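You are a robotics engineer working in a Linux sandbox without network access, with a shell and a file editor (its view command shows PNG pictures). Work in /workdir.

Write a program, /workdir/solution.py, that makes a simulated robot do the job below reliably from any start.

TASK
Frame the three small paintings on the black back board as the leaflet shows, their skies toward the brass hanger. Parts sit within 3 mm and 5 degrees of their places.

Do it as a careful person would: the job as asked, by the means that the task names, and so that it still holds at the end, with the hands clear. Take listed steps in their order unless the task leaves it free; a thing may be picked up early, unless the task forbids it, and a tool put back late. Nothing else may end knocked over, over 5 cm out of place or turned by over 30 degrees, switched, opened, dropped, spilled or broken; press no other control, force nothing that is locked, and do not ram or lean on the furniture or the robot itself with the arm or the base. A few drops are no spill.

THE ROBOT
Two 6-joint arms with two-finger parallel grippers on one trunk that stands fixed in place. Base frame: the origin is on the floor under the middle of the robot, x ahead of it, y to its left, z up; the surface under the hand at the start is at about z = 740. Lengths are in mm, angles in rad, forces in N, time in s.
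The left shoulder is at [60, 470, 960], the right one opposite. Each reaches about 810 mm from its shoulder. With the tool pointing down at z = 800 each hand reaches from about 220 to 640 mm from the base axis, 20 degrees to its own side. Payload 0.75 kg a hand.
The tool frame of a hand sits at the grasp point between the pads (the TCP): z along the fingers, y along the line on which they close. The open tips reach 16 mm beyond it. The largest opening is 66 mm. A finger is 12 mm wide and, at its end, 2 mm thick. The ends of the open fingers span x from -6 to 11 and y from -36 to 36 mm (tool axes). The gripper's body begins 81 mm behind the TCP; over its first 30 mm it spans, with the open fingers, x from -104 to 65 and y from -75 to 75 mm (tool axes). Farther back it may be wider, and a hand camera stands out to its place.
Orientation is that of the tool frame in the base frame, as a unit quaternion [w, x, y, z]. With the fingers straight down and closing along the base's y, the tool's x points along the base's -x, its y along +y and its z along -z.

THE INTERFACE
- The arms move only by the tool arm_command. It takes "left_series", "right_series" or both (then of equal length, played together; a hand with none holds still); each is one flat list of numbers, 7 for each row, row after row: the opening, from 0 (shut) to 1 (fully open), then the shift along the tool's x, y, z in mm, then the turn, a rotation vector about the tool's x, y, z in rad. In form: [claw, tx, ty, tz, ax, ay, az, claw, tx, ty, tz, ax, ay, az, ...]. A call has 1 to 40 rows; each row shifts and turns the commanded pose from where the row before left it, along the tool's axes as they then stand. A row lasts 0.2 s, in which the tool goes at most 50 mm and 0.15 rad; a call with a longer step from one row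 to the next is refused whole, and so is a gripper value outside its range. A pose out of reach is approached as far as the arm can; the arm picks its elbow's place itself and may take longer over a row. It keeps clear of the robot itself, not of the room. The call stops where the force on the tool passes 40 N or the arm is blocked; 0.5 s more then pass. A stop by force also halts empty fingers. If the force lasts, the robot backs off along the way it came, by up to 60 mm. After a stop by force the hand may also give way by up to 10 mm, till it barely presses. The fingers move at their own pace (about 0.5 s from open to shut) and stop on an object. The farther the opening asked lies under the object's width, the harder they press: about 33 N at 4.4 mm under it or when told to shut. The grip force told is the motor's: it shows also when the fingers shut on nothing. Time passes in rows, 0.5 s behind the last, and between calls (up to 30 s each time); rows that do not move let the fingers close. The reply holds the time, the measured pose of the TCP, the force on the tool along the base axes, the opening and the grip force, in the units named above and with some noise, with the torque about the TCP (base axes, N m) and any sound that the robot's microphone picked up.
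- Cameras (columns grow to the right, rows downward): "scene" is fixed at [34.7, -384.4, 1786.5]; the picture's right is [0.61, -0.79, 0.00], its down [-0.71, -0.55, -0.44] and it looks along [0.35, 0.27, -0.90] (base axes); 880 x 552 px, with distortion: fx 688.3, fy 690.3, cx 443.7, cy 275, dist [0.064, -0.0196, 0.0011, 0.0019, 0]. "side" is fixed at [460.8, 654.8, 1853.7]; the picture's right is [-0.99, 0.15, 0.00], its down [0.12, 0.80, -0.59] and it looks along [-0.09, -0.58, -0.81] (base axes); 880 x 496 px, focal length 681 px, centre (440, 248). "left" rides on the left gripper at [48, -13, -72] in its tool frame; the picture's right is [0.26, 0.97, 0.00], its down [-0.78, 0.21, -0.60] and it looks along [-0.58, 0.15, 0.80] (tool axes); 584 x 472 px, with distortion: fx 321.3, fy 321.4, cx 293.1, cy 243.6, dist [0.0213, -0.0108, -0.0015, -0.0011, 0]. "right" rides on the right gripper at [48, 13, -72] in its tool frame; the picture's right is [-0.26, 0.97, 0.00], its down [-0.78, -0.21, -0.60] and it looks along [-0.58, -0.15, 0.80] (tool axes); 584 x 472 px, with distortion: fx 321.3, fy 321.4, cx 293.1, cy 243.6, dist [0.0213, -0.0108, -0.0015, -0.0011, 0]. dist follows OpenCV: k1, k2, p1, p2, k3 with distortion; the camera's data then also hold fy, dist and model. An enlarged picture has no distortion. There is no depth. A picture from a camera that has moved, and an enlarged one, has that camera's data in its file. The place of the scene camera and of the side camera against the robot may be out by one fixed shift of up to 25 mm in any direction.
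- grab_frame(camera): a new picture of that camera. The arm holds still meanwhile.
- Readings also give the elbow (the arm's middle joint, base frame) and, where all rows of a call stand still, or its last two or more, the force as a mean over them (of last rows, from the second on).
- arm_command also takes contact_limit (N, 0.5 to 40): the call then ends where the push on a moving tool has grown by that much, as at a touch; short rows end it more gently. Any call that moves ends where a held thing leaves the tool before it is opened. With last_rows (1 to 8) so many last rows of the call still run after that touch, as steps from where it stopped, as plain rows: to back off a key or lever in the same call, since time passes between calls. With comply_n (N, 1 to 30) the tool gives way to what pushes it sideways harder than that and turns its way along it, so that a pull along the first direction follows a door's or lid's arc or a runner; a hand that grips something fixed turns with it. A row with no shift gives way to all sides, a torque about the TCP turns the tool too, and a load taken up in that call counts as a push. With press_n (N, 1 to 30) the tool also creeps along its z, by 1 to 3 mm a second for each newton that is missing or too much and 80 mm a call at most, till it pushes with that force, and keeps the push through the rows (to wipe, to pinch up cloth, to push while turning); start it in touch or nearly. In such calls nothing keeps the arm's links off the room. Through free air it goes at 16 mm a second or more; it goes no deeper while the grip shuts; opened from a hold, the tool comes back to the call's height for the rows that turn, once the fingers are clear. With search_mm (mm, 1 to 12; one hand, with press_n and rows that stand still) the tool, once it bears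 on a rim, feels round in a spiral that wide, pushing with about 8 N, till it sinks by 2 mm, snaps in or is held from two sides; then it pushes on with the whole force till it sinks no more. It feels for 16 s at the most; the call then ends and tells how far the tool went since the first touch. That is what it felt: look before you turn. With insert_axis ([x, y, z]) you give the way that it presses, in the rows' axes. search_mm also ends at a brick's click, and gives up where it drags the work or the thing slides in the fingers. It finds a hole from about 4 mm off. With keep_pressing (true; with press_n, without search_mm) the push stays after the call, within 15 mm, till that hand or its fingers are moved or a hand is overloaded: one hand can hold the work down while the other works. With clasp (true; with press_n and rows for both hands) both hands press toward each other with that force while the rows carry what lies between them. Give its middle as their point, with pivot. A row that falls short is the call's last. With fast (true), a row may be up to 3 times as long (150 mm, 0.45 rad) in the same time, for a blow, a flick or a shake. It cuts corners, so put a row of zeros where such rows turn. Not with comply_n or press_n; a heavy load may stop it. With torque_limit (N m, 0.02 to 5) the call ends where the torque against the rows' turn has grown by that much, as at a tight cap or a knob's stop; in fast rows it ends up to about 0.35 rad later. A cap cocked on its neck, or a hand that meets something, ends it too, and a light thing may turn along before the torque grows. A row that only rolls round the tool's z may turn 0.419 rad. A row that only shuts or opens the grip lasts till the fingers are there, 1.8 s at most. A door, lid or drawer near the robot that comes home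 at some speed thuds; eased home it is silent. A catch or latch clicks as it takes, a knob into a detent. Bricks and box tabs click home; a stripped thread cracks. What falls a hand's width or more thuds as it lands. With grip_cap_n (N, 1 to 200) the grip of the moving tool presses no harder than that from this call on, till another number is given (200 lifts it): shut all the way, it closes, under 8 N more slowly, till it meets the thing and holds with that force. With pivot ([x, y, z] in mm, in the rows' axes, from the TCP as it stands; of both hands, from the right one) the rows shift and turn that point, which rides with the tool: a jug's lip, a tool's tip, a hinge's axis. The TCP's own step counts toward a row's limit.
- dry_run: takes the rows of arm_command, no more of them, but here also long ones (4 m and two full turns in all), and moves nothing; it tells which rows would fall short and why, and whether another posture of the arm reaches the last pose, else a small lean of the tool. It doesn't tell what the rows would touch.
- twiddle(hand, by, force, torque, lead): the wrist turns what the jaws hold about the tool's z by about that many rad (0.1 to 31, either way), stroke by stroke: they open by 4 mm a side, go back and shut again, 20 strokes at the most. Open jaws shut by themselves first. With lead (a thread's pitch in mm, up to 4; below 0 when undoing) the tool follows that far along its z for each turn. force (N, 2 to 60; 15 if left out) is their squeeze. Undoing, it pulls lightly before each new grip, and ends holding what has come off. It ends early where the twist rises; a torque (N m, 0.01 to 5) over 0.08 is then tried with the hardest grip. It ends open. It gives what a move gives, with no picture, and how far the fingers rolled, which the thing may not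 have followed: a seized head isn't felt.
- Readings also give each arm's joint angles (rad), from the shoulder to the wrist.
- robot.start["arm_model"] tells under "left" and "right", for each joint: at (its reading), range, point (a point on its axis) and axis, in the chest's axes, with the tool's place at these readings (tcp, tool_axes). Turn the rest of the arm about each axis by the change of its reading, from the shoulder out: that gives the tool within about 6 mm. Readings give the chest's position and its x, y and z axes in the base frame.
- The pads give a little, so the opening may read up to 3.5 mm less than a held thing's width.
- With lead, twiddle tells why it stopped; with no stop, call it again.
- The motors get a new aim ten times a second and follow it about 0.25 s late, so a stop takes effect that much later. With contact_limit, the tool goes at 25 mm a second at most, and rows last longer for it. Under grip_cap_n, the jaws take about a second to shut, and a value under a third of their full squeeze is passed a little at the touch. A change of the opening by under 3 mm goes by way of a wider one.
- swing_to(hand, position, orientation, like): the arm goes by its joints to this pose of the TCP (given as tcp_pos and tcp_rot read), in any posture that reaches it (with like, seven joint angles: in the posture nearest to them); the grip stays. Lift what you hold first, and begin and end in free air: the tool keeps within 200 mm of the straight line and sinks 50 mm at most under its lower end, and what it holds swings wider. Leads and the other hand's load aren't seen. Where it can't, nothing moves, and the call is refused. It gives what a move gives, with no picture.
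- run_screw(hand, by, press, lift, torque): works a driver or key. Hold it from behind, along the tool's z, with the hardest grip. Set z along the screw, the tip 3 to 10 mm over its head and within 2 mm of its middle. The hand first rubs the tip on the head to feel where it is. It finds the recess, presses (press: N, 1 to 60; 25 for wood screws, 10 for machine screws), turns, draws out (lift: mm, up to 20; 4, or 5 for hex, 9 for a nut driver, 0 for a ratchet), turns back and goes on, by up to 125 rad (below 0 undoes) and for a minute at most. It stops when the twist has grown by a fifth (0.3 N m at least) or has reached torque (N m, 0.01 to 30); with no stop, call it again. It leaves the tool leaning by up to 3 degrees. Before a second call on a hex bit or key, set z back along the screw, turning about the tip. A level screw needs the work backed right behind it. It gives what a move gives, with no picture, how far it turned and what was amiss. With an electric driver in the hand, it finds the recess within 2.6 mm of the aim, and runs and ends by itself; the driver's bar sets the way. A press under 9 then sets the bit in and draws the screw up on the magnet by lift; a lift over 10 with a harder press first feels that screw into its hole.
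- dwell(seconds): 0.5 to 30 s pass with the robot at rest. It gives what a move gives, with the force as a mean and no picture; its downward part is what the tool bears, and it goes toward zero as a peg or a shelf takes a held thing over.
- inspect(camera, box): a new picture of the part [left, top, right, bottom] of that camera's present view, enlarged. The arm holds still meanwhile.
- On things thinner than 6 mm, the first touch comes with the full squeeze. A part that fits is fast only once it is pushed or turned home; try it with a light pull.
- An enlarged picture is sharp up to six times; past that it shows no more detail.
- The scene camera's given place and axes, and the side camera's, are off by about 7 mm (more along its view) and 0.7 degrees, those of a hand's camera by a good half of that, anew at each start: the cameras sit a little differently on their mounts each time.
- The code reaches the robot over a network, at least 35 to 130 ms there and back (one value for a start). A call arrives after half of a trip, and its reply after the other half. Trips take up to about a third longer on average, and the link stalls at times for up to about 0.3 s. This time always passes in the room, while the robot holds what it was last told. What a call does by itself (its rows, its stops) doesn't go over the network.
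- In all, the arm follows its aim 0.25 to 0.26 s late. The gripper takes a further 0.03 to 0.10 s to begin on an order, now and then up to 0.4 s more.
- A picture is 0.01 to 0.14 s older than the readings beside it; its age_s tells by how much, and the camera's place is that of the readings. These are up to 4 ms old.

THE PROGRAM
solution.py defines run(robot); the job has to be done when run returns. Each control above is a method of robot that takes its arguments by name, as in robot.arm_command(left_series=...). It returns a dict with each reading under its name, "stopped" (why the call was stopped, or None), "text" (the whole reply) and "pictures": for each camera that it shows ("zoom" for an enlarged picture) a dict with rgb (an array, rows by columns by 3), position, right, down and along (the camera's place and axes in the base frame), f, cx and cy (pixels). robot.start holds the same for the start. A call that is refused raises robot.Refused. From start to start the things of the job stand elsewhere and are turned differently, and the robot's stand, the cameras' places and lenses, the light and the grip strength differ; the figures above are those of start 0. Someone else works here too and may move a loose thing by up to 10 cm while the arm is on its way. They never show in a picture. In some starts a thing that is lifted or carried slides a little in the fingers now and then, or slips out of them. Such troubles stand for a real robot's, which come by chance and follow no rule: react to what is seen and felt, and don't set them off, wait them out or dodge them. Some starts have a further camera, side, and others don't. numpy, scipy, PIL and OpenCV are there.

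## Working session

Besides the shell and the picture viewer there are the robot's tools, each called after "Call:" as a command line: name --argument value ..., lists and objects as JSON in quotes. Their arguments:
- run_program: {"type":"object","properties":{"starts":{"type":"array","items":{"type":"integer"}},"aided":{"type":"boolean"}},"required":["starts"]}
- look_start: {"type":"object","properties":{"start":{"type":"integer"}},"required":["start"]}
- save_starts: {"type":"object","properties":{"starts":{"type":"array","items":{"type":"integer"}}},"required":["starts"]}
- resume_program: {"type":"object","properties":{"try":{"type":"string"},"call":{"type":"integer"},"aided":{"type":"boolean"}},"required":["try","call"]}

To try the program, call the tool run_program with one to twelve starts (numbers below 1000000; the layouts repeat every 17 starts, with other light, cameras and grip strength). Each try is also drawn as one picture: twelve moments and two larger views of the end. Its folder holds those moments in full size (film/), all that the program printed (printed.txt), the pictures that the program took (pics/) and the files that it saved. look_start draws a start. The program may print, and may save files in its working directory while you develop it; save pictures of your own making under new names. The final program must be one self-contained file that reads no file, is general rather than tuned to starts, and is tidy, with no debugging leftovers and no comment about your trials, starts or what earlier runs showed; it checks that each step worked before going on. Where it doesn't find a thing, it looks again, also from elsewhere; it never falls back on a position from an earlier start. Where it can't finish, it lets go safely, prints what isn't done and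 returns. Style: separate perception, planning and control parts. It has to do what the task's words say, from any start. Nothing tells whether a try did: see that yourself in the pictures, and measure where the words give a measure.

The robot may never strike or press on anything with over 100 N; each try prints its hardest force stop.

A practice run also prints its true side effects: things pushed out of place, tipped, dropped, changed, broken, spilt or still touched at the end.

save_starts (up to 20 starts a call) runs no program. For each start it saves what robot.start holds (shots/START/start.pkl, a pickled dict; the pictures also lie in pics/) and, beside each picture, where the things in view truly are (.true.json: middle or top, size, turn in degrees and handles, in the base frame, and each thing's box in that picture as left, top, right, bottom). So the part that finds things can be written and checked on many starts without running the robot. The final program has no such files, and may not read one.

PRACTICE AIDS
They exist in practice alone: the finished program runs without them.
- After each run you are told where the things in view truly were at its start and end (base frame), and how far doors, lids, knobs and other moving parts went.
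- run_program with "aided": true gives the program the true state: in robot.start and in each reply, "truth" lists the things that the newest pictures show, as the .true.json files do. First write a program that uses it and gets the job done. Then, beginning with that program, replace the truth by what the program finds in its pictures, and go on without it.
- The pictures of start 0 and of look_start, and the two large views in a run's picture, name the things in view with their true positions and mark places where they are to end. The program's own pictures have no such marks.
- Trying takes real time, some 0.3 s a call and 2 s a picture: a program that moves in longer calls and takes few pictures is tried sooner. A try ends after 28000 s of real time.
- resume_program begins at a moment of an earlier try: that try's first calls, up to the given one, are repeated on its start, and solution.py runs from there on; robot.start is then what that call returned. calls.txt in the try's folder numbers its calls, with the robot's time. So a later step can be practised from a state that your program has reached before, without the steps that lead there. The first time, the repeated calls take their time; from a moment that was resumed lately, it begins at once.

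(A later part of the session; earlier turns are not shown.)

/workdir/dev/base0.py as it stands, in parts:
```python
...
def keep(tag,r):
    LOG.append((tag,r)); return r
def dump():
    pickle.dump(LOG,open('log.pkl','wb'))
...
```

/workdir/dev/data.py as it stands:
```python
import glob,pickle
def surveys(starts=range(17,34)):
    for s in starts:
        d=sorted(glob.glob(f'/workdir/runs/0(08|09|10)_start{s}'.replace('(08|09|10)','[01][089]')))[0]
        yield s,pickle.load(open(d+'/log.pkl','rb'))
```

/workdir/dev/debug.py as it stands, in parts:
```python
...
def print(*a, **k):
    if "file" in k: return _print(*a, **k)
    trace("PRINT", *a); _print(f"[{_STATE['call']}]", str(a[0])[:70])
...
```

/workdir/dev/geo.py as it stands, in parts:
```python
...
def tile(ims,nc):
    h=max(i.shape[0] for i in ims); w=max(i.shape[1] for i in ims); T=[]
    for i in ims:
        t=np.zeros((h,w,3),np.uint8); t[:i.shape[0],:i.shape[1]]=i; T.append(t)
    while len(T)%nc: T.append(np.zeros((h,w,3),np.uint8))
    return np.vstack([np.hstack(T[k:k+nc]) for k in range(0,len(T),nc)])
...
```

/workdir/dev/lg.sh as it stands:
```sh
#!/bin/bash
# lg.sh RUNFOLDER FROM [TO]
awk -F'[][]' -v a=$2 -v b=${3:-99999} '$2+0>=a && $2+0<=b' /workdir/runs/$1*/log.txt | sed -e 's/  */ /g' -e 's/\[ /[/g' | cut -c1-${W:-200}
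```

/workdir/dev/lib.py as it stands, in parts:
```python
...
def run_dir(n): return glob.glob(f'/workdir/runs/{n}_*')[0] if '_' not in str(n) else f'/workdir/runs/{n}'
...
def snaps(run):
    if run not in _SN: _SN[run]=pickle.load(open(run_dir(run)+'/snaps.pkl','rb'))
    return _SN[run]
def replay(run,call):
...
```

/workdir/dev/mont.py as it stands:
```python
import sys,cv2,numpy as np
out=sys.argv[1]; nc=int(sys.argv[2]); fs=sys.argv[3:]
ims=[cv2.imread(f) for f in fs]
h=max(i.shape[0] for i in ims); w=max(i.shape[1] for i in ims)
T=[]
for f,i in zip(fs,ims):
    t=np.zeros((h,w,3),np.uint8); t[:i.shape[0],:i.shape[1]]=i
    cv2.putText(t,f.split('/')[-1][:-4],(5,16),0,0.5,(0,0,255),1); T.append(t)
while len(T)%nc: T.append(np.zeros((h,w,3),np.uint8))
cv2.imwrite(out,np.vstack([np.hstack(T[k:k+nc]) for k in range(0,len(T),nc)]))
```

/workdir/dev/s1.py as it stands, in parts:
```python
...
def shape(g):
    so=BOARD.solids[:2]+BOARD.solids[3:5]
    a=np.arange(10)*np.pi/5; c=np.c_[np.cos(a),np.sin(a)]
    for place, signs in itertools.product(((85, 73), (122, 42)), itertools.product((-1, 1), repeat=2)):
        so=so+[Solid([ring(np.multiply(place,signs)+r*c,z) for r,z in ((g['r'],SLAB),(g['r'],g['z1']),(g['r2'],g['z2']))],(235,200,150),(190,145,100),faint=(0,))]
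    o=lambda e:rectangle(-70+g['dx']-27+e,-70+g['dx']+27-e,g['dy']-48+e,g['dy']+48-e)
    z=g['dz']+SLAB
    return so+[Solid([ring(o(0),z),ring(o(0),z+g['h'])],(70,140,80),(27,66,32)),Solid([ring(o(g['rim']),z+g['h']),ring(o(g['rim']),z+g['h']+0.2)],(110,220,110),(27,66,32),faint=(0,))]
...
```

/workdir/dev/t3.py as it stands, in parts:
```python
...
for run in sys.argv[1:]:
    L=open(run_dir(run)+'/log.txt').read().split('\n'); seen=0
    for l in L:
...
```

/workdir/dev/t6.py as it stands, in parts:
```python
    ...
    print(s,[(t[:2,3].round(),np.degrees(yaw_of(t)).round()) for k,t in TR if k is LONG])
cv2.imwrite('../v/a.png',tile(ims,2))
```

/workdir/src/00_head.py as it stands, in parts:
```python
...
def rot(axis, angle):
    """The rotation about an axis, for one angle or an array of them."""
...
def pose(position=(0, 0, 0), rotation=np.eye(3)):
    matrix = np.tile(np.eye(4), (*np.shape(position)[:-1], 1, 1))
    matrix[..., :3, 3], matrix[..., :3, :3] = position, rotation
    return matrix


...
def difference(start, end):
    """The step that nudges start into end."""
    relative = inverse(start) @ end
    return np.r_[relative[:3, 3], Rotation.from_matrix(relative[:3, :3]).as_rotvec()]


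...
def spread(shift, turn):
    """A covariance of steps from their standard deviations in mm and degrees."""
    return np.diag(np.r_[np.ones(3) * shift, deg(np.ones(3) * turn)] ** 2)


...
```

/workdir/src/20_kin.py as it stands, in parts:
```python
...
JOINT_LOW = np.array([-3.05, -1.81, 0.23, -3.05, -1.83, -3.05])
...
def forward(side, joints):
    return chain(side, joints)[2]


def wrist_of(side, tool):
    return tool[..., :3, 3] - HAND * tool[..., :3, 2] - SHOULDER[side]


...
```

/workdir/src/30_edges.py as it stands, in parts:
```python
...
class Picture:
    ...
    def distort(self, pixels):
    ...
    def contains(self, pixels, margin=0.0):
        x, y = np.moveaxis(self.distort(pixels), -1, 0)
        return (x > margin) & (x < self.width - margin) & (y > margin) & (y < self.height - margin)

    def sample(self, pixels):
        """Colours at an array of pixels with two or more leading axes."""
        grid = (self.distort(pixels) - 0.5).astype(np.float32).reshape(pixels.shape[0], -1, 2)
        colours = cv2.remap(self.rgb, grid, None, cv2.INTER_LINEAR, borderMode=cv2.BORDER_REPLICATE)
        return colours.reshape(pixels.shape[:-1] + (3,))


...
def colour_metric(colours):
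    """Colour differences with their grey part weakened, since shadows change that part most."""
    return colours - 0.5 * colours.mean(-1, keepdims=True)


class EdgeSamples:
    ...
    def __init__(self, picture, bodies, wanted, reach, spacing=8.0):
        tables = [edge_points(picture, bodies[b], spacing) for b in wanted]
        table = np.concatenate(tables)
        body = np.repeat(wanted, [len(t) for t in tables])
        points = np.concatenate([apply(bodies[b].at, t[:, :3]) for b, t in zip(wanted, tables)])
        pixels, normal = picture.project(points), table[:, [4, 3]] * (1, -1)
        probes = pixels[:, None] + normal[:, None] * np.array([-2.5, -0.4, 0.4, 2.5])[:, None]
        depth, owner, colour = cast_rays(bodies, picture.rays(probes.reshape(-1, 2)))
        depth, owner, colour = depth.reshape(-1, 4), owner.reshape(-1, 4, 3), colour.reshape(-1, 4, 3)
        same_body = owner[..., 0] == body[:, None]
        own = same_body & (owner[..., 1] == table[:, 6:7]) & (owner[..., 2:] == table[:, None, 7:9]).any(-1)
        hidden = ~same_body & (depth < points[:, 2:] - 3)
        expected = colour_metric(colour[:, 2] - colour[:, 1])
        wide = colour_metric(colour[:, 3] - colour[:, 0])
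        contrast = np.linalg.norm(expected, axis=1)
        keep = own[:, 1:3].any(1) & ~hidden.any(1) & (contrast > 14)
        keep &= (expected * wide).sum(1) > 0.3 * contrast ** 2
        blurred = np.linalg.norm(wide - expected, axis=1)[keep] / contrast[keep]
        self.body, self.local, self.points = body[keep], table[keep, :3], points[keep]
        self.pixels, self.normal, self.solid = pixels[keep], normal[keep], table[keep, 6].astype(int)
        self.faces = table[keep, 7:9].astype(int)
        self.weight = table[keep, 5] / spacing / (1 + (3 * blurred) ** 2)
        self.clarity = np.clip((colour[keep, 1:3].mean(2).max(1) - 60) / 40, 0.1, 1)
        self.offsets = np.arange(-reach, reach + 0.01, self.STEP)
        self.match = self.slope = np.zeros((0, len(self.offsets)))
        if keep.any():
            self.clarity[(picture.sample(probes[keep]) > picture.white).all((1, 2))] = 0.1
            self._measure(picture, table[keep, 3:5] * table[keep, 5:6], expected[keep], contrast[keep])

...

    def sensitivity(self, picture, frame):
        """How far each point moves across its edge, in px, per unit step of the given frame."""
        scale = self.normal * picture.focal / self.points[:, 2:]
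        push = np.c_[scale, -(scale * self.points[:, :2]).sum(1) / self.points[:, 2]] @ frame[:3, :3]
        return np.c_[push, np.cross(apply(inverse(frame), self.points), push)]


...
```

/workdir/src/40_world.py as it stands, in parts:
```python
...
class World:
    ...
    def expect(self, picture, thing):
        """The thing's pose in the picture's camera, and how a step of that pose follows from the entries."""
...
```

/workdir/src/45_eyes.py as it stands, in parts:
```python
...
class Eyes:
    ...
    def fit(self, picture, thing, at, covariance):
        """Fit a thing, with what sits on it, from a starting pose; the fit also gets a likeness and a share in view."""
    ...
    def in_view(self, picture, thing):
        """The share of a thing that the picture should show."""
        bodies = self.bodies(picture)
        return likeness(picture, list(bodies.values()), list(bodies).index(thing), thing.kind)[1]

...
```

View /workdir/runs/023_start34/film.png

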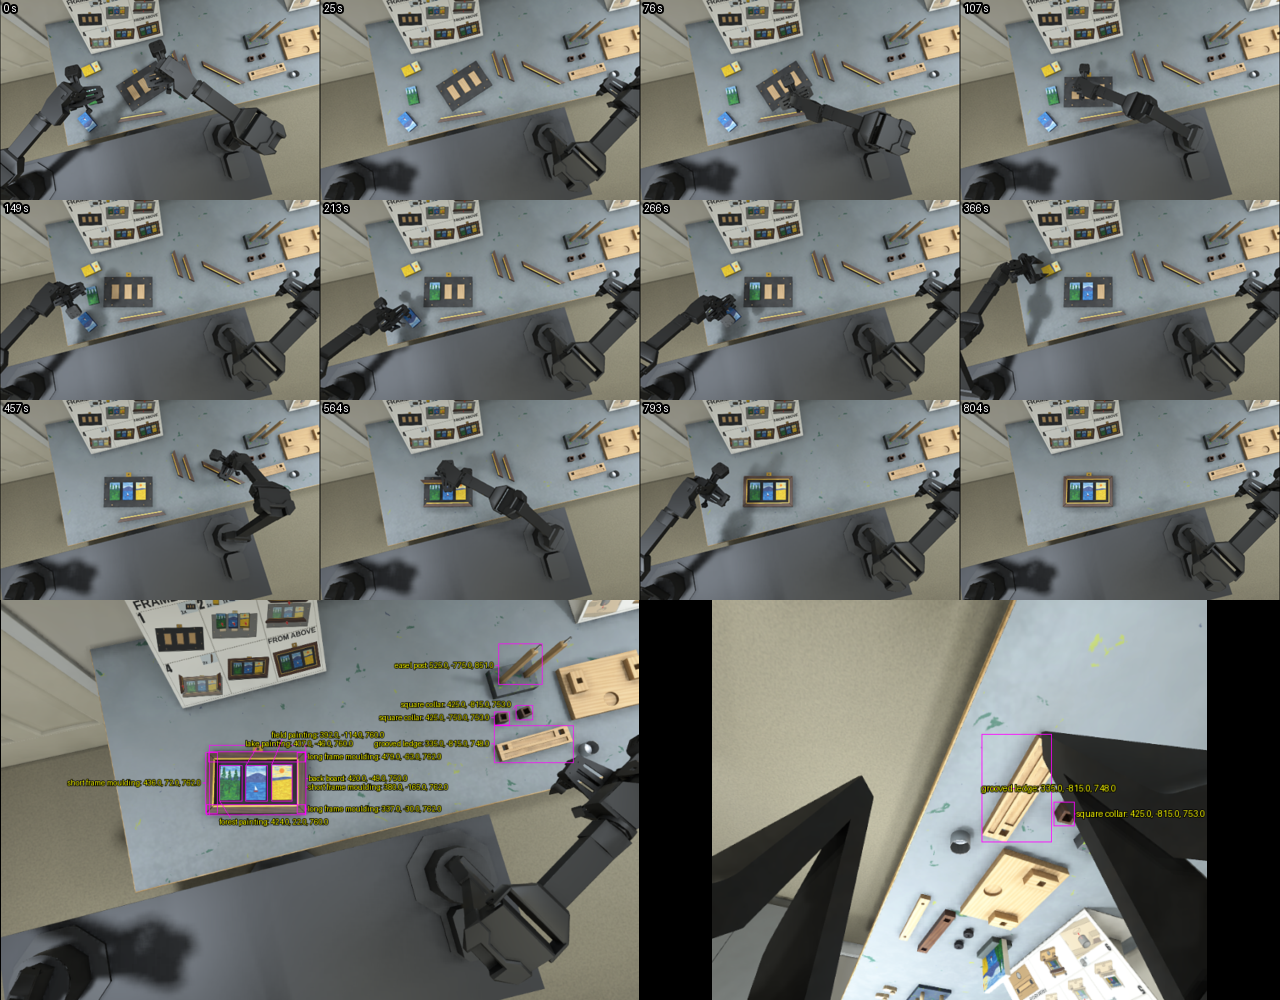

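```bash
cd /workdir && python3 dev/mont.py v/a.png 2 runs/023_start36/fit_376.jpg runs/023_start36/fit_387.jpg runs/023_start36/fit_411.jpg runs/023_start36/fit_356.jpg; sed -n 388,403p runs/023_start36/calls.txt | cut -c1-330; cd dev; python3 - <<'EOF'
from lib import *
for c in (376,387,389,424):
    sn=snaps('023_start36')[c]; q=sn['joints']['right']; print(c,q, np.linalg.norm(wrist_of('right',forward('right',q))), 'err', sn['value'][9]*1000, 'true',np.linalg.norm(wrist_of('right',forward('right',q+sn['value'][9]))))
print(JOINT_LOW, np.arctan2(59.55,300))
EOF
```

```text
388 625.5 s arm_command
389 625.6 s grab_frame
390 626.7 s arm_command
391 627.7 s arm_command
392 628.8 s arm_command
393 629.8 s arm_command
394 630.8 s arm_command
395 631.8 s arm_command
396 632.9 s arm_command
397 634.0 s arm_command
398 635.0 s arm_command
399 636.0 s arm_command
400 637.0 s arm_command
401 638.0 s arm_command
402 639.1 s arm_command
403 640.9 s arm_command
376 [0.44 0.97 0.64 0.31 1.41 1.8 ] 590.8991826181173 err [-6.69  0.56  7.13 -7.41 43.9   1.03] true 590.4183457294756
387 [ 0.44  0.97  0.66  0.43  1.37 -1.37] 589.6342817907716 err [-6.7   0.17  7.77 -7.42 43.47  1.83] true 589.0892073450166
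389 [ 0.44  1.14  0.58  0.45  1.28 -1.41] 594.6960071127023 err [-6.64  0.87  6.78 -7.76 43.95  1.89] true 594.3004535101109
424 [ 0.43  1.16  0.55  0.45  1.29 -1.41] 596.596628528872 err [-6.65  1.47  6.05 -7.96 44.2   2.53] true 596.2745994674398
[-3.05 -1.81  0.23 -3.05 -1.83 -3.05] 0.1959528369882137
```

View /workdir/v/a.png

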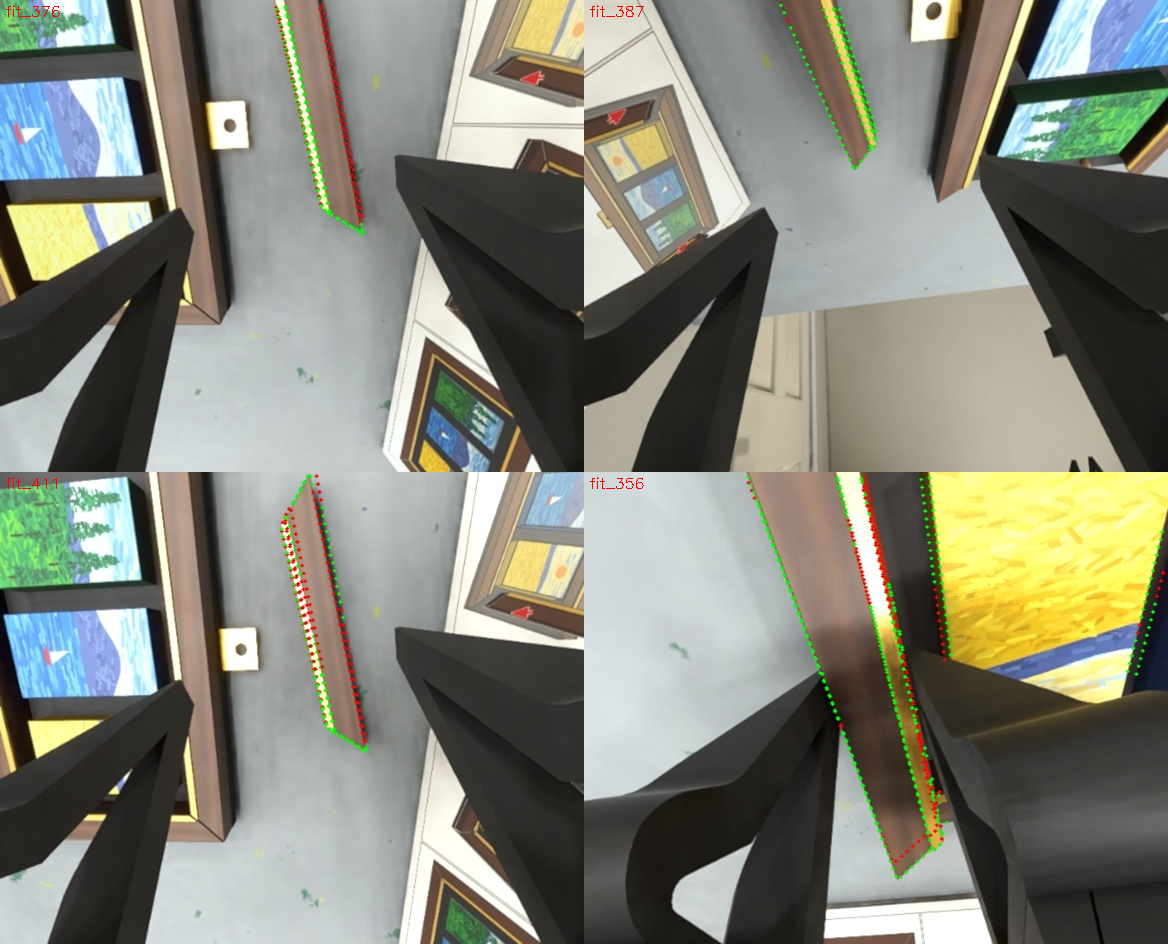

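```bash
cd /workdir && W=200 dev/lg.sh 023_start34 100 106; echo; W=260 dev/lg.sh 023_start35 140 215 | grep -v "mv \|scene"; echo;  W=200 dev/lg.sh 023_start37 244 300 | grep -v "scene\|surprise"
```

```text
[102] mv l n56 to [298. 204. 880.] miss [-0.6 -0.2 2.6] dq [-140 -717 1167 192 -398 3620] e [-2.6 -19.3 17.9 11.4 -21.8 -6.3]
[103] fit left lake sup 1.00 wk 1.00 n 67 lk 0.74 v 1.00 d [-0.44 0.15 -0.58 -0.02 0.11 -0.02]
[103] surprise 1 sd [0.89 0.93 0.15 0.05 0.05 0.16] err [4.6 -3.4 -0. 0. 0. 0.4]
[104] mv l n4 to [298. 204. 800.] miss [-1. 0.1 -0.8] dq [2 195 51 26 -217 -59] e [0.4 0.2 3.9 4. -4.1 -3.3]
[105] fit left lake sup 0.00 wk 0.01 n 0 lk 0.15 v 0.92 d [-0.02 -1.36 -0.17 0.08 0.01 0.07]
[105] fit left lake sup 0.01 wk 0.03 n 1 lk 0.11 v 0.88 d [3.7 -0.86 -0.22 0.19 -0.07 1.59]
[105] PRINT Setback: the lake painting is not where it was seen.

[142] fit left field sup 0.90 wk 0.81 n 51 lk 0.85 v 1.00 d [1.48 0.53 -0.45 -0.05 -0.1 -0.1 ]
[142] surprise 1 sd [0.99 0.8 0.14 0.05 0.05 0.16] err [3.2 -2. -0. -0. 0. 0.5]
[142] fit left fores sup 0.96 wk 0.96 n 67 lk 0.83 v 0.96 d [-0.24 -0.45 -0.58 -0.15 -0.15 -0.21]
[142] surprise 1 sd [0.78 0.87 0.13 0.05 0.05 0.15] err [0.4 3.5 0. 0. -0. 0.5]
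[144] fit left field sup 0.76 wk 0.53 n 70 lk 0.77 v 0.99 d [0.31 -0. -0.1 0.02 0.19 -0.01]
[144] fit left field sup 0.79 wk 0.52 n 71 lk 0.77 v 0.99 d [0.27 0.06 -0.27 0.23 0.3 -0.04]
[144] surprise 0 sd [0.93 0.77 0.14 0.05 0.05 0.15] err [3.4 -2. -0. -0. 0. 0.5]
[154] creep True 9 z 760.0 -1.6,0.4,20.7/-1 -2.6,0.4,15.5/-2 -1.0,0.2,14.6/-2 -0.3,0.1,10.9/-4 -0.0,-0.1,9.1/-4 0.8,-0.3,8.5/-1 0.7,-0.3,5.4/-3 1.7,-0.5,4.3/-0 1.3,-0.3,3.2/-2 0.4,-0.4,0.1/-2
[156] fit left field* sup 0.74 wk 0.39 n 68 lk 0.62 v 0.77 d [-1.95 -0.07 -0.56 0.04 0.42 0.1 ]
[156] fit left field* sup 0.78 wk 0.48 n 71 lk 0.60 v 0.76 d [-2.3 -0.07 -0.58 0.1 0.68 0.14]
[156] fit left field* sup 0.78 wk 0.48 n 71 lk 0.60 v 0.76 d [-2.31 -0.05 -0.61 0.17 0.7 0.15]
[156] surprise 14 sd [0.2 0.24 0.38 0.8 0.3 0.15] err [0.5 -2.7 -0.2 0.1 0.3 0.8]
[160] fit left back sup 0.98 wk 0.96 n 151 lk 0.84 v 0.37 d [-0.33 0.93 0.01 -0.01 -0.07 -0.05]
[160] surprise 2 sd [0.76 0.69 0.14 0.05 0.04 0.15] err [1.6 2.1 -0. -0. -0. 1. ]
[160] fit left field* sup 0.76 wk 0.26 n 70 lk 0.74 v 0.77 d [-0.27 0.09 -0.23 -0.15 0.31 0.01]
[160] fit left field* sup 0.97 wk 0.96 n 89 lk 0.79 v 0.79 d [3.03 0.15 -0.34 0.08 0.5 0.03]
[160] surprise 163 sd [0.18 0.22 0.33 0.7 0.24 0.14] err [3.3 -1.1 0.2 0.1 0.5 0.8]
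[163] fit left back sup 0.97 wk 0.96 n 173 lk 0.88 v 0.26 d [-0.26 -0.07 0.13 -0.09 -0.03 -0.08]
[163] surprise 1 sd [0.74 0.67 0.14 0.05 0.04 0.14] err [1.5 2.1 -0. -0. -0. 1. ]
[163] fit left field* sup 0.97 wk 0.96 n 91 lk 0.80 v 0.79 d [-0.05 0.03 -0.08 0.02 0.15 0.03]
[163] surprise 0 sd [0.13 0.18 0.29 0.62 0.2 0.1 ] err [2.6 -1.5 0.7 -0.4 0.5 0.3]
[168] creep True 5 z 764.0 -2.1,-1.7,13.5/5 -0.3,-0.1,8.2/5 -0.0,0.9,6.1/5 -1.0,-0.2,5.7/6 -1.4,-0.2,5.3/2 0.2,2.2,-1.4/-1
[169] fit left back sup 0.96 wk 0.93 n 130 lk 0.83 v 0.24 d [-0.06 -0.05 0.01 -0.22 0.11 0.05]
[169] surprise 1 sd [0.73 0.66 0.14 0.04 0.04 0.14] err [1.5 2.1 -0. -0. 0. 1. ]
[169] fit left field* sup 0.98 wk 0.97 n 91 lk 0.77 v 0.79 d [-0.05 0.02 0.01 0.06 0.19 0.03]
[169] surprise 0 sd [0.11 0.16 0.26 0.57 0.18 0.09] err [2.6 -1.6 -0.1 -0. 0.2 1. ]
[176] creep False 7 z 751.0 -0.3,2.1,12.0/-1 -0.3,0.8,13.4/-2 -0.1,0.3,10.3/0 -0.3,0.3,9.8/-2 0.1,0.2,5.5/-1 -0.1,-0.6,5.2/-2 -0.1,-0.7,4.9/1 -0.2,-0.8,5.0/1
[179] creep True 3 z 751.0 -2.2,-0.8,5.0/1 -2.4,-1.1,4.8/3 -2.2,-0.9,4.7/2 -0.3,0.6,-0.0/4
[179] down 1 [1.69 0.61 -0.03 -0.02 0.93 0.25]
[181] fit left back sup 0.89 wk 0.87 n 110 lk 0.83 v 0.20 d [-0.46 0.49 -0.04 -0.2 0.14 0.2 ]
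[181] surprise 4 sd [0.73 0.65 0.14 0.04 0.04 0.14] err [1.2 2.3 -0. -0. 0. 0.1]
[181] fit left field* sup 0.98 wk 0.97 n 92 lk 0.77 v 0.79 d [0.06 0.06 -0.14 0.24 -0.11 0.1 ]
[181] surprise 1 sd [0.1 0.15 0.24 0.53 0.16 0.07] err [2.4 -1.5 0.1 0.2 0.7 0.2]
[181] push 0.8 [0.5 0.26 0.09 0.15 0.71 0.18]
[186] fit left back sup 0.78 wk 0.68 n 225 lk 0.84 v 0.74 d [1.15 -0.58 0.11 -0.01 -0.01 -0.08]
[186] surprise 5 sd [0.73 0.65 0.14 0.04 0.04 0.14] err [0.4 3.1 -0. -0. 0. 1. ]
[186] fit left field sup 0.22 wk 0.02 n 14 lk 0.67 v 1.00 d [-0.09 0.06 2.3 -0.05 0.25 0.2 ]
[186] fit left field sup 0.98 wk 0.98 n 64 lk 0.91 v 1.00 d [-0.15 -4.69 4.44 8.28 0.21 1.11]
[186] surprise 4 sd [0.75 0.84 0.98 1.62 1.21 0.29] err [3.2 1.7 4.1 8.1 0.3 0.1]
[186] SEAT left field painting False shift 7.1
[186] PRINT Setback: the field painting does not sit at its place.
[193] surprise 8 sd [0.68 0.58 0.14 0.04 0.04 0.13] err [0.5 3.3 0. -0. -0. 0.9]
[194] surprise 1 sd [0.66 0.72 0.13 0.05 0.05 0.13] err [-0.7 4.3 0. 0. -0. 0.5]
[195] surprise 0 sd [0.65 0.71 0.54 0.25 0.27 0.17] err [3.4 1.5 4.2 8.3 -0.1 -0. ]
[196] surprise 3 sd [0.9 0.56 0.15 0.05 0.05 0.14] err [-4.5 -0.4 -0. -0. -0. 0.6]
[197] surprise 1 sd [1.02 0.72 0.15 0.05 0.05 0.12] err [4.7 3.9 0. -0. -0. -0. ]
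[198] surprise 1 sd [0.78 0.47 0.15 0.05 0.05 0.12] err [3. 2.4 0. -0. -0. 0.1]
[199] surprise 1 sd [0.82 0.6 0.15 0.05 0.05 0.12] err [2.2 3.3 0. -0. -0. 0.8]
[199] MOVE field painting right lean 18 off -5 cost 1.4 place
[201] fit right back sup 0.69 wk 0.66 n 205 lk 0.82 v 0.64 d [1.38 -1.34 -0.33 0.3 -0.28 -0.07]
[201] fit right back sup 0.68 wk 0.66 n 204 lk 0.82 v 0.64 d [1.38 -1.35 -0.33 0.34 -0.28 -0.07]
[201] surprise 7 sd [0.53 0.48 0.14 0.04 0.04 0.11] err [0.2 3. 0. -0. -0. 0.8]
[201] fit right field sup 0.25 wk 0.02 n 18 lk 0.71 v 1.00 d [0.02 -0.46 2.65 0.25 0.19 -0.01]
[201] fit right field sup 1.00 wk 1.00 n 73 lk 0.91 v 1.00 d [-0.22 -4.58 4.39 7.88 0.09 1.09]
[201] surprise 4 sd [0.56 0.68 0.84 1.6 1.03 0.24] err [2.9 1.9 4.2 7.7 0.1 -0.1]
[201] SEAT right field painting False shift 7.3
[203] fit right field sup 0.98 wk 0.98 n 62 lk 0.91 v 0.98 d [-0.33 0.01 0.48 0.23 -0.07 0.08]
[203] surprise 0 sd [0.53 0.63 0.7 1.34 0.88 0.2 ] err [2.9 2. 4.4 7.8 0. -0. ]
[203] fit right short sup 1.00 wk 1.00 n 71 lk 0.92 v 1.00 d [-0.42 0.02 0.28 0.05 0.13 0.05]
[203] surprise 1 sd [0.65 0.46 0.15 0.05 0.05 0.11] err [2.1 2.4 0. -0. -0. -0. ]
[205] fit right field sup 0.98 wk 0.97 n 94 lk 0.90 v 1.00 d [-0.57 -0.5 -0.38 0.83 -0.14 0.03]
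[205] surprise 3 sd [0.48 0.53 0.56 0.68 0.45 0.16] err [2.9 2. 4.2 8.3 -0.1 -0. ]

[244] mv l n18 to [374. 94. 986.] miss [0.9 2.5 2.1] dq [-25 -357 217 -2 145 1226] e [-3.6 -12.6 13.5 -2.9 -9.6 -3.3]
[247] mv r n25 to [620. -428. 880.] miss [-1.7 6.9 -4.3] dq [1097 1357 -1325 89 22 1036] e [6.9 7. 3.3 15.9 0.4 1. ]
[248] fit right long sup 0.26 wk 0.27 n 17 lk 0.41 v 0.70 d [-0.67 1.63 0.27 -0.04 0.09 0.08]
[248] fit right long sup 0.49 wk 0.49 n 60 lk 0.56 v 0.69 d [2.51 -1.43 4.36 -8.4 0.64 0.26]
[248] PRINT Setback: the long moulding is not where it was seen.
[250] mv r n18 to [384. -442. 987.] miss [-1.7 -1.2 1.5] dq [59 -1020 1226 -171 -296 -1140] e [-4.7 -17.3 14.1 2.5 -13. -13. ]
[256] MOVE long moulding right lean -10 off -21 cost 4.1 place
[258] mv r n46 to [619. -423. 881.] miss [-0.3 2.6 -6.3] dq [1101 1366 -1321 97 23 -2111] e [2.3 20.1 -16.2 7. 9.5 6.5]
[259] fit right long sup 0.73 wk 0.73 n 55 lk 0.78 v 0.67 d [0.44 1.81 1.2 -0.14 -0.38 -0.17]
[259] fit right back sup 0.97 wk 0.94 n 131 lk 0.86 v 1.00 d [-0.13 0.05 0.14 -0.05 0.34 -0.08]
[259] fit right short sup 0.99 wk 0.99 n 48 lk 0.88 v 1.00 d [-0.16 0.48 0.21 0.13 -0.2 -0.01]
[260] mv r n4 to [618. -423. 801.] miss [-0.6 -3.7 0.4] dq [-2 43 162 -4 -216 -38] e [-6.3 4.2 -9.3 -1.5 13.9 -1.2]
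[261] fit right long sup 0.77 wk 0.77 n 94 lk 0.83 v 0.74 d [-0.17 0.62 1.35 -0.47 0.03 -0.04]
[262] mv r n2 to [618. -423. 785.] miss [-0.5 0.3 -3.1] dq [8 13 27 3 -49 -4] e [1.3 11.1 -11.4 -2.5 8.4 0.3]
[269] creep True 7 z 762.0 -0.5,0.3,19.9/-2 -0.4,0.3,17.3/-1 -0.7,0.3,16.0/-0 -1.2,0.8,9.7/1 -0.4,0.7,9.3/2 -0.9,0.8,6.5/1 -2.2,0.5,2.0/1 -0.5,0.7,0.6/-1
[271] fit right long * sup 0.62 wk 0.62 n 102 lk 0.74 v 0.64 d [0.03 -0.35 0.67 -0.98 -0.25 -0.05]
[271] fit right long * sup 0.72 wk 0.73 n 107 lk 0.75 v 0.66 d [5.1 -0.29 2.85 -1.77 1.81 -0.21]
[272] mv r n3 to [619. -424. 815.] miss [-2.4 -1.8 -5.2] dq [-4 -41 -95 8 161 20] e [-2.2 2.3 13.5 -2.3 -6.2 3.9]
[273] STOPPED stopped in row 1 (right hand): the held thing left the tool; the commanded pose is now the measured one t: 451.0
[273] PRINT Setback: the right arm was stopped: stopped in row 1 (right hand): the held thing left the tool; the commanded pose is now the measured one.
[274] mv r n3 to [615. -425. 855.] miss [-1.3 -0. -4.8] dq [0 -41 -69 0 109 18] e [0.3 6.7 3.5 -0.9 -1.1 -1.3]
[276] mv r n28 to [384. -446. 987.] miss [-2.9 -0.9 1.1] dq [53 -1076 1243 -167 -308 1995] e [-0.2 -22.4 21.1 -3.2 -17.6 -2.2]
[282] MOVE long moulding right lean 18 off -5 cost 4.9 place
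[283] mv r n25 to [604. -407. 880.] miss [0. 1.4 -6.2] dq [1082 1376 -1323 213 99 946] e [1.5 24.9 -25.2 3.5 15.3 9.2]
[284] fit right long sup 0.34 wk 0.34 n 35 lk 0.53 v 0.83 d [-0.01 -0.07 1.05 -0.08 -0.11 -0.13]
[284] fit right long sup 0.52 wk 0.52 n 54 lk 0.55 v 0.82 d [0.62 -0.75 5.98 -1.09 -2.36 -0.28]
[284] PRINT Setback: the long moulding is not where it was seen.
[286] mv r n18 to [385. -429. 987.] miss [-0.4 -3. 2.1] dq [104 -1043 1247 -271 -382 -1075] e [-4.5 -15.8 10.6 -7.3 -12.8 -5.9]
[292] MOVE long moulding right lean 0 off -41 cost 4.9 place
[294] mv r n47 to [635. -437. 880.] miss [-1.6 3. -6.2] dq [1123 1353 -1311 -54 -57 -2161] e [2.8 11.4 -1.2 7.4 3.8 -1.8]
[295] fit right long sup 0.66 wk 0.67 n 61 lk 0.79 v 0.81 d [0.44 0.08 0.76 -0.07 -0.25 -0.1 ]
[295] fit right long sup 0.68 wk 0.68 n 63 lk 0.81 v 0.81 d [0.25 -0.46 4.95 -2.14 1.91 -0.12]
[295] fit right back sup 0.97 wk 0.95 n 113 lk 0.88 v 0.85 d [0.13 -0.03 -0.25 -0.1 0.23 0. ]
[295] fit right short sup 0.99 wk 0.99 n 54 lk 0.89 v 1.00 d [-0.11 0.25 0.21 0.24 -0.2 -0.01]
[296] mv r n4 to [639. -437. 800.] miss [0. -5.7 -0.8] dq [-1 80 91 -7 -184 4] e [-7.7 0.5 1.7 -6. -1.4 1. ]
[297] fit right long sup 0.75 wk 0.75 n 113 lk 0.80 v 0.85 d [-0.3 0.44 2.06 -0.6 0.47 -0.04]
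[298] mv r n2 to [639. -437. 784.] miss [0.1 0.1 -1.9] dq [8 17 16 7 -34 0] e [1.1 5.4 -4.3 -2.6 0.8 7.5]
```

```bash
cd /workdir && python3 dev/mont.py v/a.png 3 runs/023_start35/fit_{156,160,169,181,186}.jpg runs/023_start37/fit_{248,284,271,295}.jpg;  W=260 dev/lg.sh 023_start35 176 186 | grep "mv "
```

```text
[184] mv l n2 to [501. -26. 816.] miss [2.9 -2. 1. ] dq [0 -55 -9 -18 56 35] e [-0.5 18. -38.2 -4.1 12.8 18.1]
[185] mv l n3 to [495. -19. 860.] miss [3.3 -2.1 8.2] dq [1 -116 78 -20 54 18] e [-0.6 -16.8 12.4 4.9 -25.3 2.3]
```

View /workdir/v/a.png

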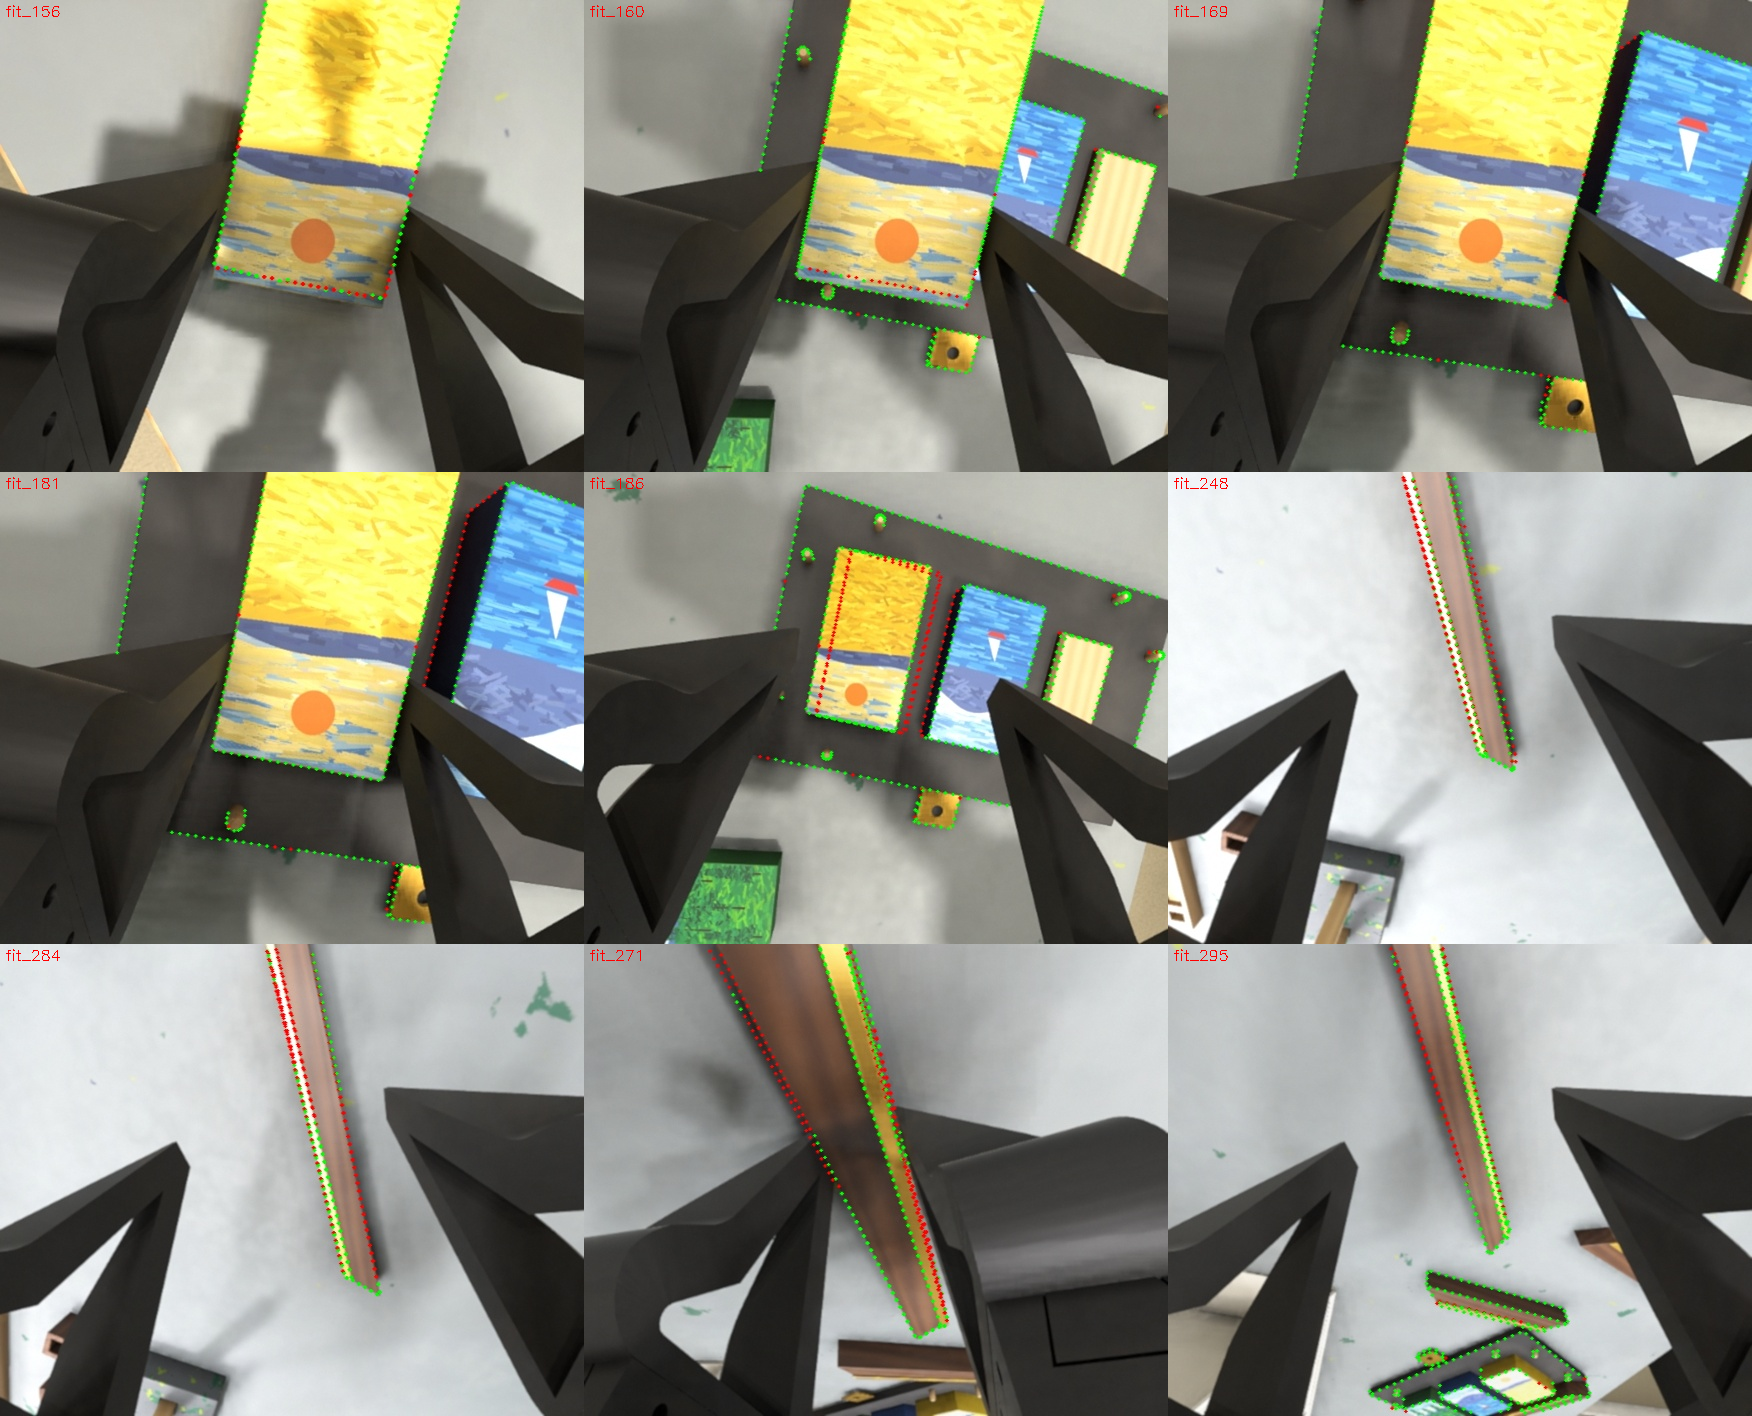

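```bash
cd /workdir && cp -r src /tmp/src_023 && cat > dev/t7.py <<'EOF'
from lib import *
import re
# re-run every hand-camera fit of some runs: support with the true prior, and with the prior displaced
out=[]
for run in sys.argv[2:]:
    seen=set()
    for l in open(run_dir(run)+'/log.txt'):
        m=re.match(r'\[(\d+)\]\s+fit (left|right) (\w+) ?(\*?)',l)
        if not m or (m[1],m[3],m[4]) in seen or int(m[1])<45 or int(m[1]) not in snaps(run): continue
        seen.add((m[1],m[3],m[4]))
        if m[3]=='back' and int(m[1])%3: continue
        e,w,p=replay(run,int(m[1]))
        c=[t for t in w.things if t.kind.name.startswith(m[3]) and t.known and bool(t.holder)==bool(m[4]) and t.place is None and e.in_view(p,t)>0.5 or t.holder and m[4]]
        for t in c[:1]:
            at,doubt=w.expect(p,t)[0],w.doubt(p,t)
            f=e.fit(p,t,at,2*doubt+spread(0.7,0.5)); g=e.fit(p,t,at@pose((9,14,0),rot('z',0.1)),2*doubt+spread(0.7,0.5))
            out.append((run,int(m[1]),m[3]+m[4],f.support,f.weakest,f.likeness,g.support,g.weakest,g.likeness,difference(at,f.at)))
pickle.dump(out,open(sys.argv[1],'wb'))
for k in sorted({o[2] for o in out}):
    a=np.array([o[3:9] for o in out if o[2]==k]); print('%7s %3d'%(k,len(a)),'sup',np.percentile(a[:,0],(0,10,50)),'wk',np.percentile(a[:,1],(0,10,50)),'lk',np.percentile(a[:,2],(0,10,50)),'| wrong sup',np.percentile(a[:,3],(50,90,100)),'lk',np.percentile(a[:,5],(50,100)))
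EOF
cd dev && time python3 t7.py /tmp/o1.pkl 023_start3{4,5,6,7}
cd .. && python3 - <<'EOF'
def sub(f, a, b, n=1):
    s=open(f).read(); assert s.count(a)==n, (f, a[:60], s.count(a)); open(f,'w').write(s.replace(a,b))
s=open('src/30_edges.py').read()
a=s.index('        self.match = self.slope = np.zeros'); b=s.index('    def sensitivity(')
s=s[:a]+'''        self.match = self.exact = np.zeros((0, len(self.offsets)))
        if keep.any():
            self.clarity[(picture.sample(probes[keep]) > picture.white).all((1, 2))] = 0.1
            shiny = np.where(owner[..., :1] >= 0, np.minimum(1.5 * colour + 10, 255), colour)
            looks = np.array([expected, colour_metric(shiny[:, 2] - shiny[:, 1])])
            self._measure(picture, table[keep, 3:5] * table[keep, 5:6], looks[:, keep])

    def _measure(self, picture, chord, looks):
        """The looks are the changes of colour expected across each point: in plain light, and in a glare."""
        across = self.pixels[:, None] + self.normal[:, None] * self.offsets[:, None]
        taps = across[:, :, None] + chord[:, None, None] * np.linspace(-0.4, 0.4, 5)[:, None]
        profile = colour_metric(picture.sample(taps).mean(2))
        change = 4.0 * gaussian_filter1d(profile, 0.9 / self.STEP, axis=1, order=1, mode="nearest") / self.STEP
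        contrast = np.maximum(np.linalg.norm(looks, axis=-1, keepdims=True), 14)
        slope = (change * (looks / contrast)[:, :, None]).sum(-1) * picture.contains(across, 1.5)
        likeness = np.clip(slope / (np.linalg.norm(change, axis=-1) + 1e-6), 0, 1) ** 3
        strength = np.clip(slope - 4, 0, None) / (0.5 * contrast.max(0))
        before, after = (np.pad(slope, ((0, 0), (0, 0), (1, 1)), "edge")[..., k:slope.shape[2] + k] for k in (0, 2))
        match = ((slope > before) & (slope > after)) * likeness * np.tanh(strength)
        match[1] *= 0.9 * match[1] > maximum_filter1d(match[0], 5, axis=1)
        fine = np.clip(0.5 * (before - after) / np.minimum(before - 2 * slope + after, -1e-6), -0.5, 0.5)
        self.match, self.exact = match.max(0), self.offsets + self.STEP * np.where(match[1] > 0, fine[1], fine[0])

    def peaks(self, count=4):
        """Offsets and qualities of the best few edges that the picture shows across each point."""
        index = np.argsort(-self.match, axis=1)[:, :count]
        return np.take_along_axis(self.exact, index, 1), np.take_along_axis(self.match, index, 1)

'''+s[b:]
open('src/30_edges.py','w').write(s)
EOF
cd dev && time python3 t7.py /tmp/o2.pkl 023_start3{4,5,6,7}
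```

```text
   back   8 sup [0.69 0.75 0.96] wk [0.66 0.68 0.92] lk [0.82 0.83 0.91] | wrong sup [0.2  0.92 0.98] lk [0.61 0.97]
  field  13 sup [0.76 0.81 0.9 ] wk [0.52 0.54 0.9 ] lk [0.77 0.79 0.85] | wrong sup [0.01 0.03 0.48] lk [0.23 0.5 ]
 field*  27 sup [0.75 0.83 0.97] wk [0.3  0.77 0.95] lk [0.61 0.71 0.81] | wrong sup [0.02 0.05 0.08] lk [0.24 0.33]
  fores  13 sup [0.79 0.88 0.92] wk [0.54 0.8  0.9 ] lk [0.59 0.64 0.74] | wrong sup [0.03 0.44 0.54] lk [0.34 0.76]
 fores*  22 sup [0.73 0.8  0.87] wk [0.17 0.57 0.81] lk [0.49 0.55 0.66] | wrong sup [0.05 0.15 0.22] lk [0.22 0.48]
   lake   9 sup [0.   0.62 0.98] wk [0.01 0.61 0.98] lk [0.15 0.61 0.74] | wrong sup [0.   0.15 0.24] lk [0.26 0.39]
  lake*  23 sup [0.76 0.81 0.9 ] wk [0.69 0.74 0.85] lk [0.57 0.6  0.68] | wrong sup [0.07 0.13 0.21] lk [0.27 0.36]
   long  23 sup [0.26 0.65 0.89] wk [0.27 0.65 0.9 ] lk [0.41 0.7  0.81] | wrong sup [0.01 0.15 0.83] lk [0.03 0.72]
  long*  43 sup [0.61 0.71 0.82] wk [0.31 0.66 0.78] lk [0.62 0.66 0.77] | wrong sup [0.05 0.15 0.26] lk [0.26 0.47]
  short  38 sup [0.51 0.67 0.93] wk [0.51 0.67 0.93] lk [0.53 0.61 0.82] | wrong sup [0.02 0.27 0.87] lk [-0.01  0.72]
 short*  39 sup [0.72 0.74 0.82] wk [0.12 0.72 0.81] lk [0.6  0.66 0.77] | wrong sup [0.03 0.13 0.57] lk [0.28 0.62]
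   back   8 sup [0.72 0.77 0.96] wk [0.66 0.68 0.95] lk [0.82 0.83 0.91] | wrong sup [0.2  0.92 0.98] lk [0.6  0.97]
  field  13 sup [0.86 0.9  0.98] wk [0.51 0.82 0.97] lk [0.78 0.79 0.85] | wrong sup [0.02 0.04 0.63] lk [0.24 0.51]
 field*  27 sup [0.77 0.88 0.97] wk [0.3  0.81 0.96] lk [0.65 0.71 0.81] | wrong sup [0.02 0.06 0.13] lk [0.24 0.33]
  fores  13 sup [0.89 0.91 0.95] wk [0.87 0.89 0.94] lk [0.59 0.64 0.74] | wrong sup [0.08 0.46 0.53] lk [0.37 0.76]
 fores*  22 sup [0.69 0.77 0.88] wk [0.13 0.55 0.79] lk [0.49 0.55 0.66] | wrong sup [0.06 0.11 0.2 ] lk [0.22 0.48]
   lake   9 sup [0.   0.63 1.  ] wk [0.01 0.63 1.  ] lk [0.15 0.61 0.74] | wrong sup [0.05 0.13 0.24] lk [0.26 0.4 ]
  lake*  23 sup [0.8  0.82 0.9 ] wk [0.68 0.74 0.82] lk [0.57 0.6  0.68] | wrong sup [0.11 0.15 0.23] lk [0.26 0.36]
   long  23 sup [0.65 0.84 0.97] wk [0.65 0.83 0.92] lk [0.41 0.7  0.81] | wrong sup [0.01 0.14 0.53] lk [0.02 0.52]
  long*  43 sup [0.69 0.73 0.83] wk [0.31 0.69 0.81] lk [0.62 0.69 0.77] | wrong sup [0.06 0.16 0.26] lk [0.26 0.46]
  short  38 sup [0.6  0.7  0.99] wk [0.61 0.7  0.99] lk [0.53 0.61 0.82] | wrong sup [0.03 0.23 0.87] lk [-0.01  0.71]
 short*  39 sup [0.71 0.76 0.84] wk [0.12 0.71 0.82] lk [0.6  0.66 0.77] | wrong sup [0.04 0.15 0.58] lk [0.28 0.62]
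real	0m33.465s
user	1m4.315s
sys	0m0.301s

real	0m39.668s
user	1m16.229s
sys	0m0.223s
```

```bash
cd /workdir/dev && grep -c "shiny" ../src/30_edges.py && cat > t8.py <<'EOF'
from lib import *
o=pickle.load(open(sys.argv[1],'rb')); ims=[]
sel=[]
for k in sys.argv[2:]: sel+=sorted([x for x in o if x[2]==k and x[3]>0.1],key=lambda x:x[3]+0.3*x[4])[:2]
for run,call,k,*r in sel:
    e,w,p=replay(run,call)
    t=[t for t in w.things if t.kind.name.startswith(k.strip('*')) and t.known and bool(t.holder)==('*' in k) and t.place is None and (t.holder or e.in_view(p,t)>0.5)][0]
    f=e.fit(p,t,w.expect(p,t)[0],2*w.doubt(p,t)+spread(0.7,0.5)); s=f.samples; im=p.raw[:,:,::-1].copy()
    for q,a,c in zip(p.distort(s.pixels),s.agrees,s.clarity):
        cv2.circle(im,tuple(int(v) for v in np.rint((q-0.5)*16)),16,(0,255,0) if a else (0,0,255) if c>0.5 else (255,0,255),-1,cv2.LINE_AA,4)
    cv2.putText(im,f'{run[4:]} {call} {f.support:.2f} {f.weakest:.2f}',(5,20),0,0.6,(0,0,255),2); ims.append(im)
cv2.imwrite('../v/a.png',tile(ims,3))
EOF
python3 t8.py /tmp/o2.pkl short long 'short*' 'long*' 'fores*' 'field*'
```

```text
2
```

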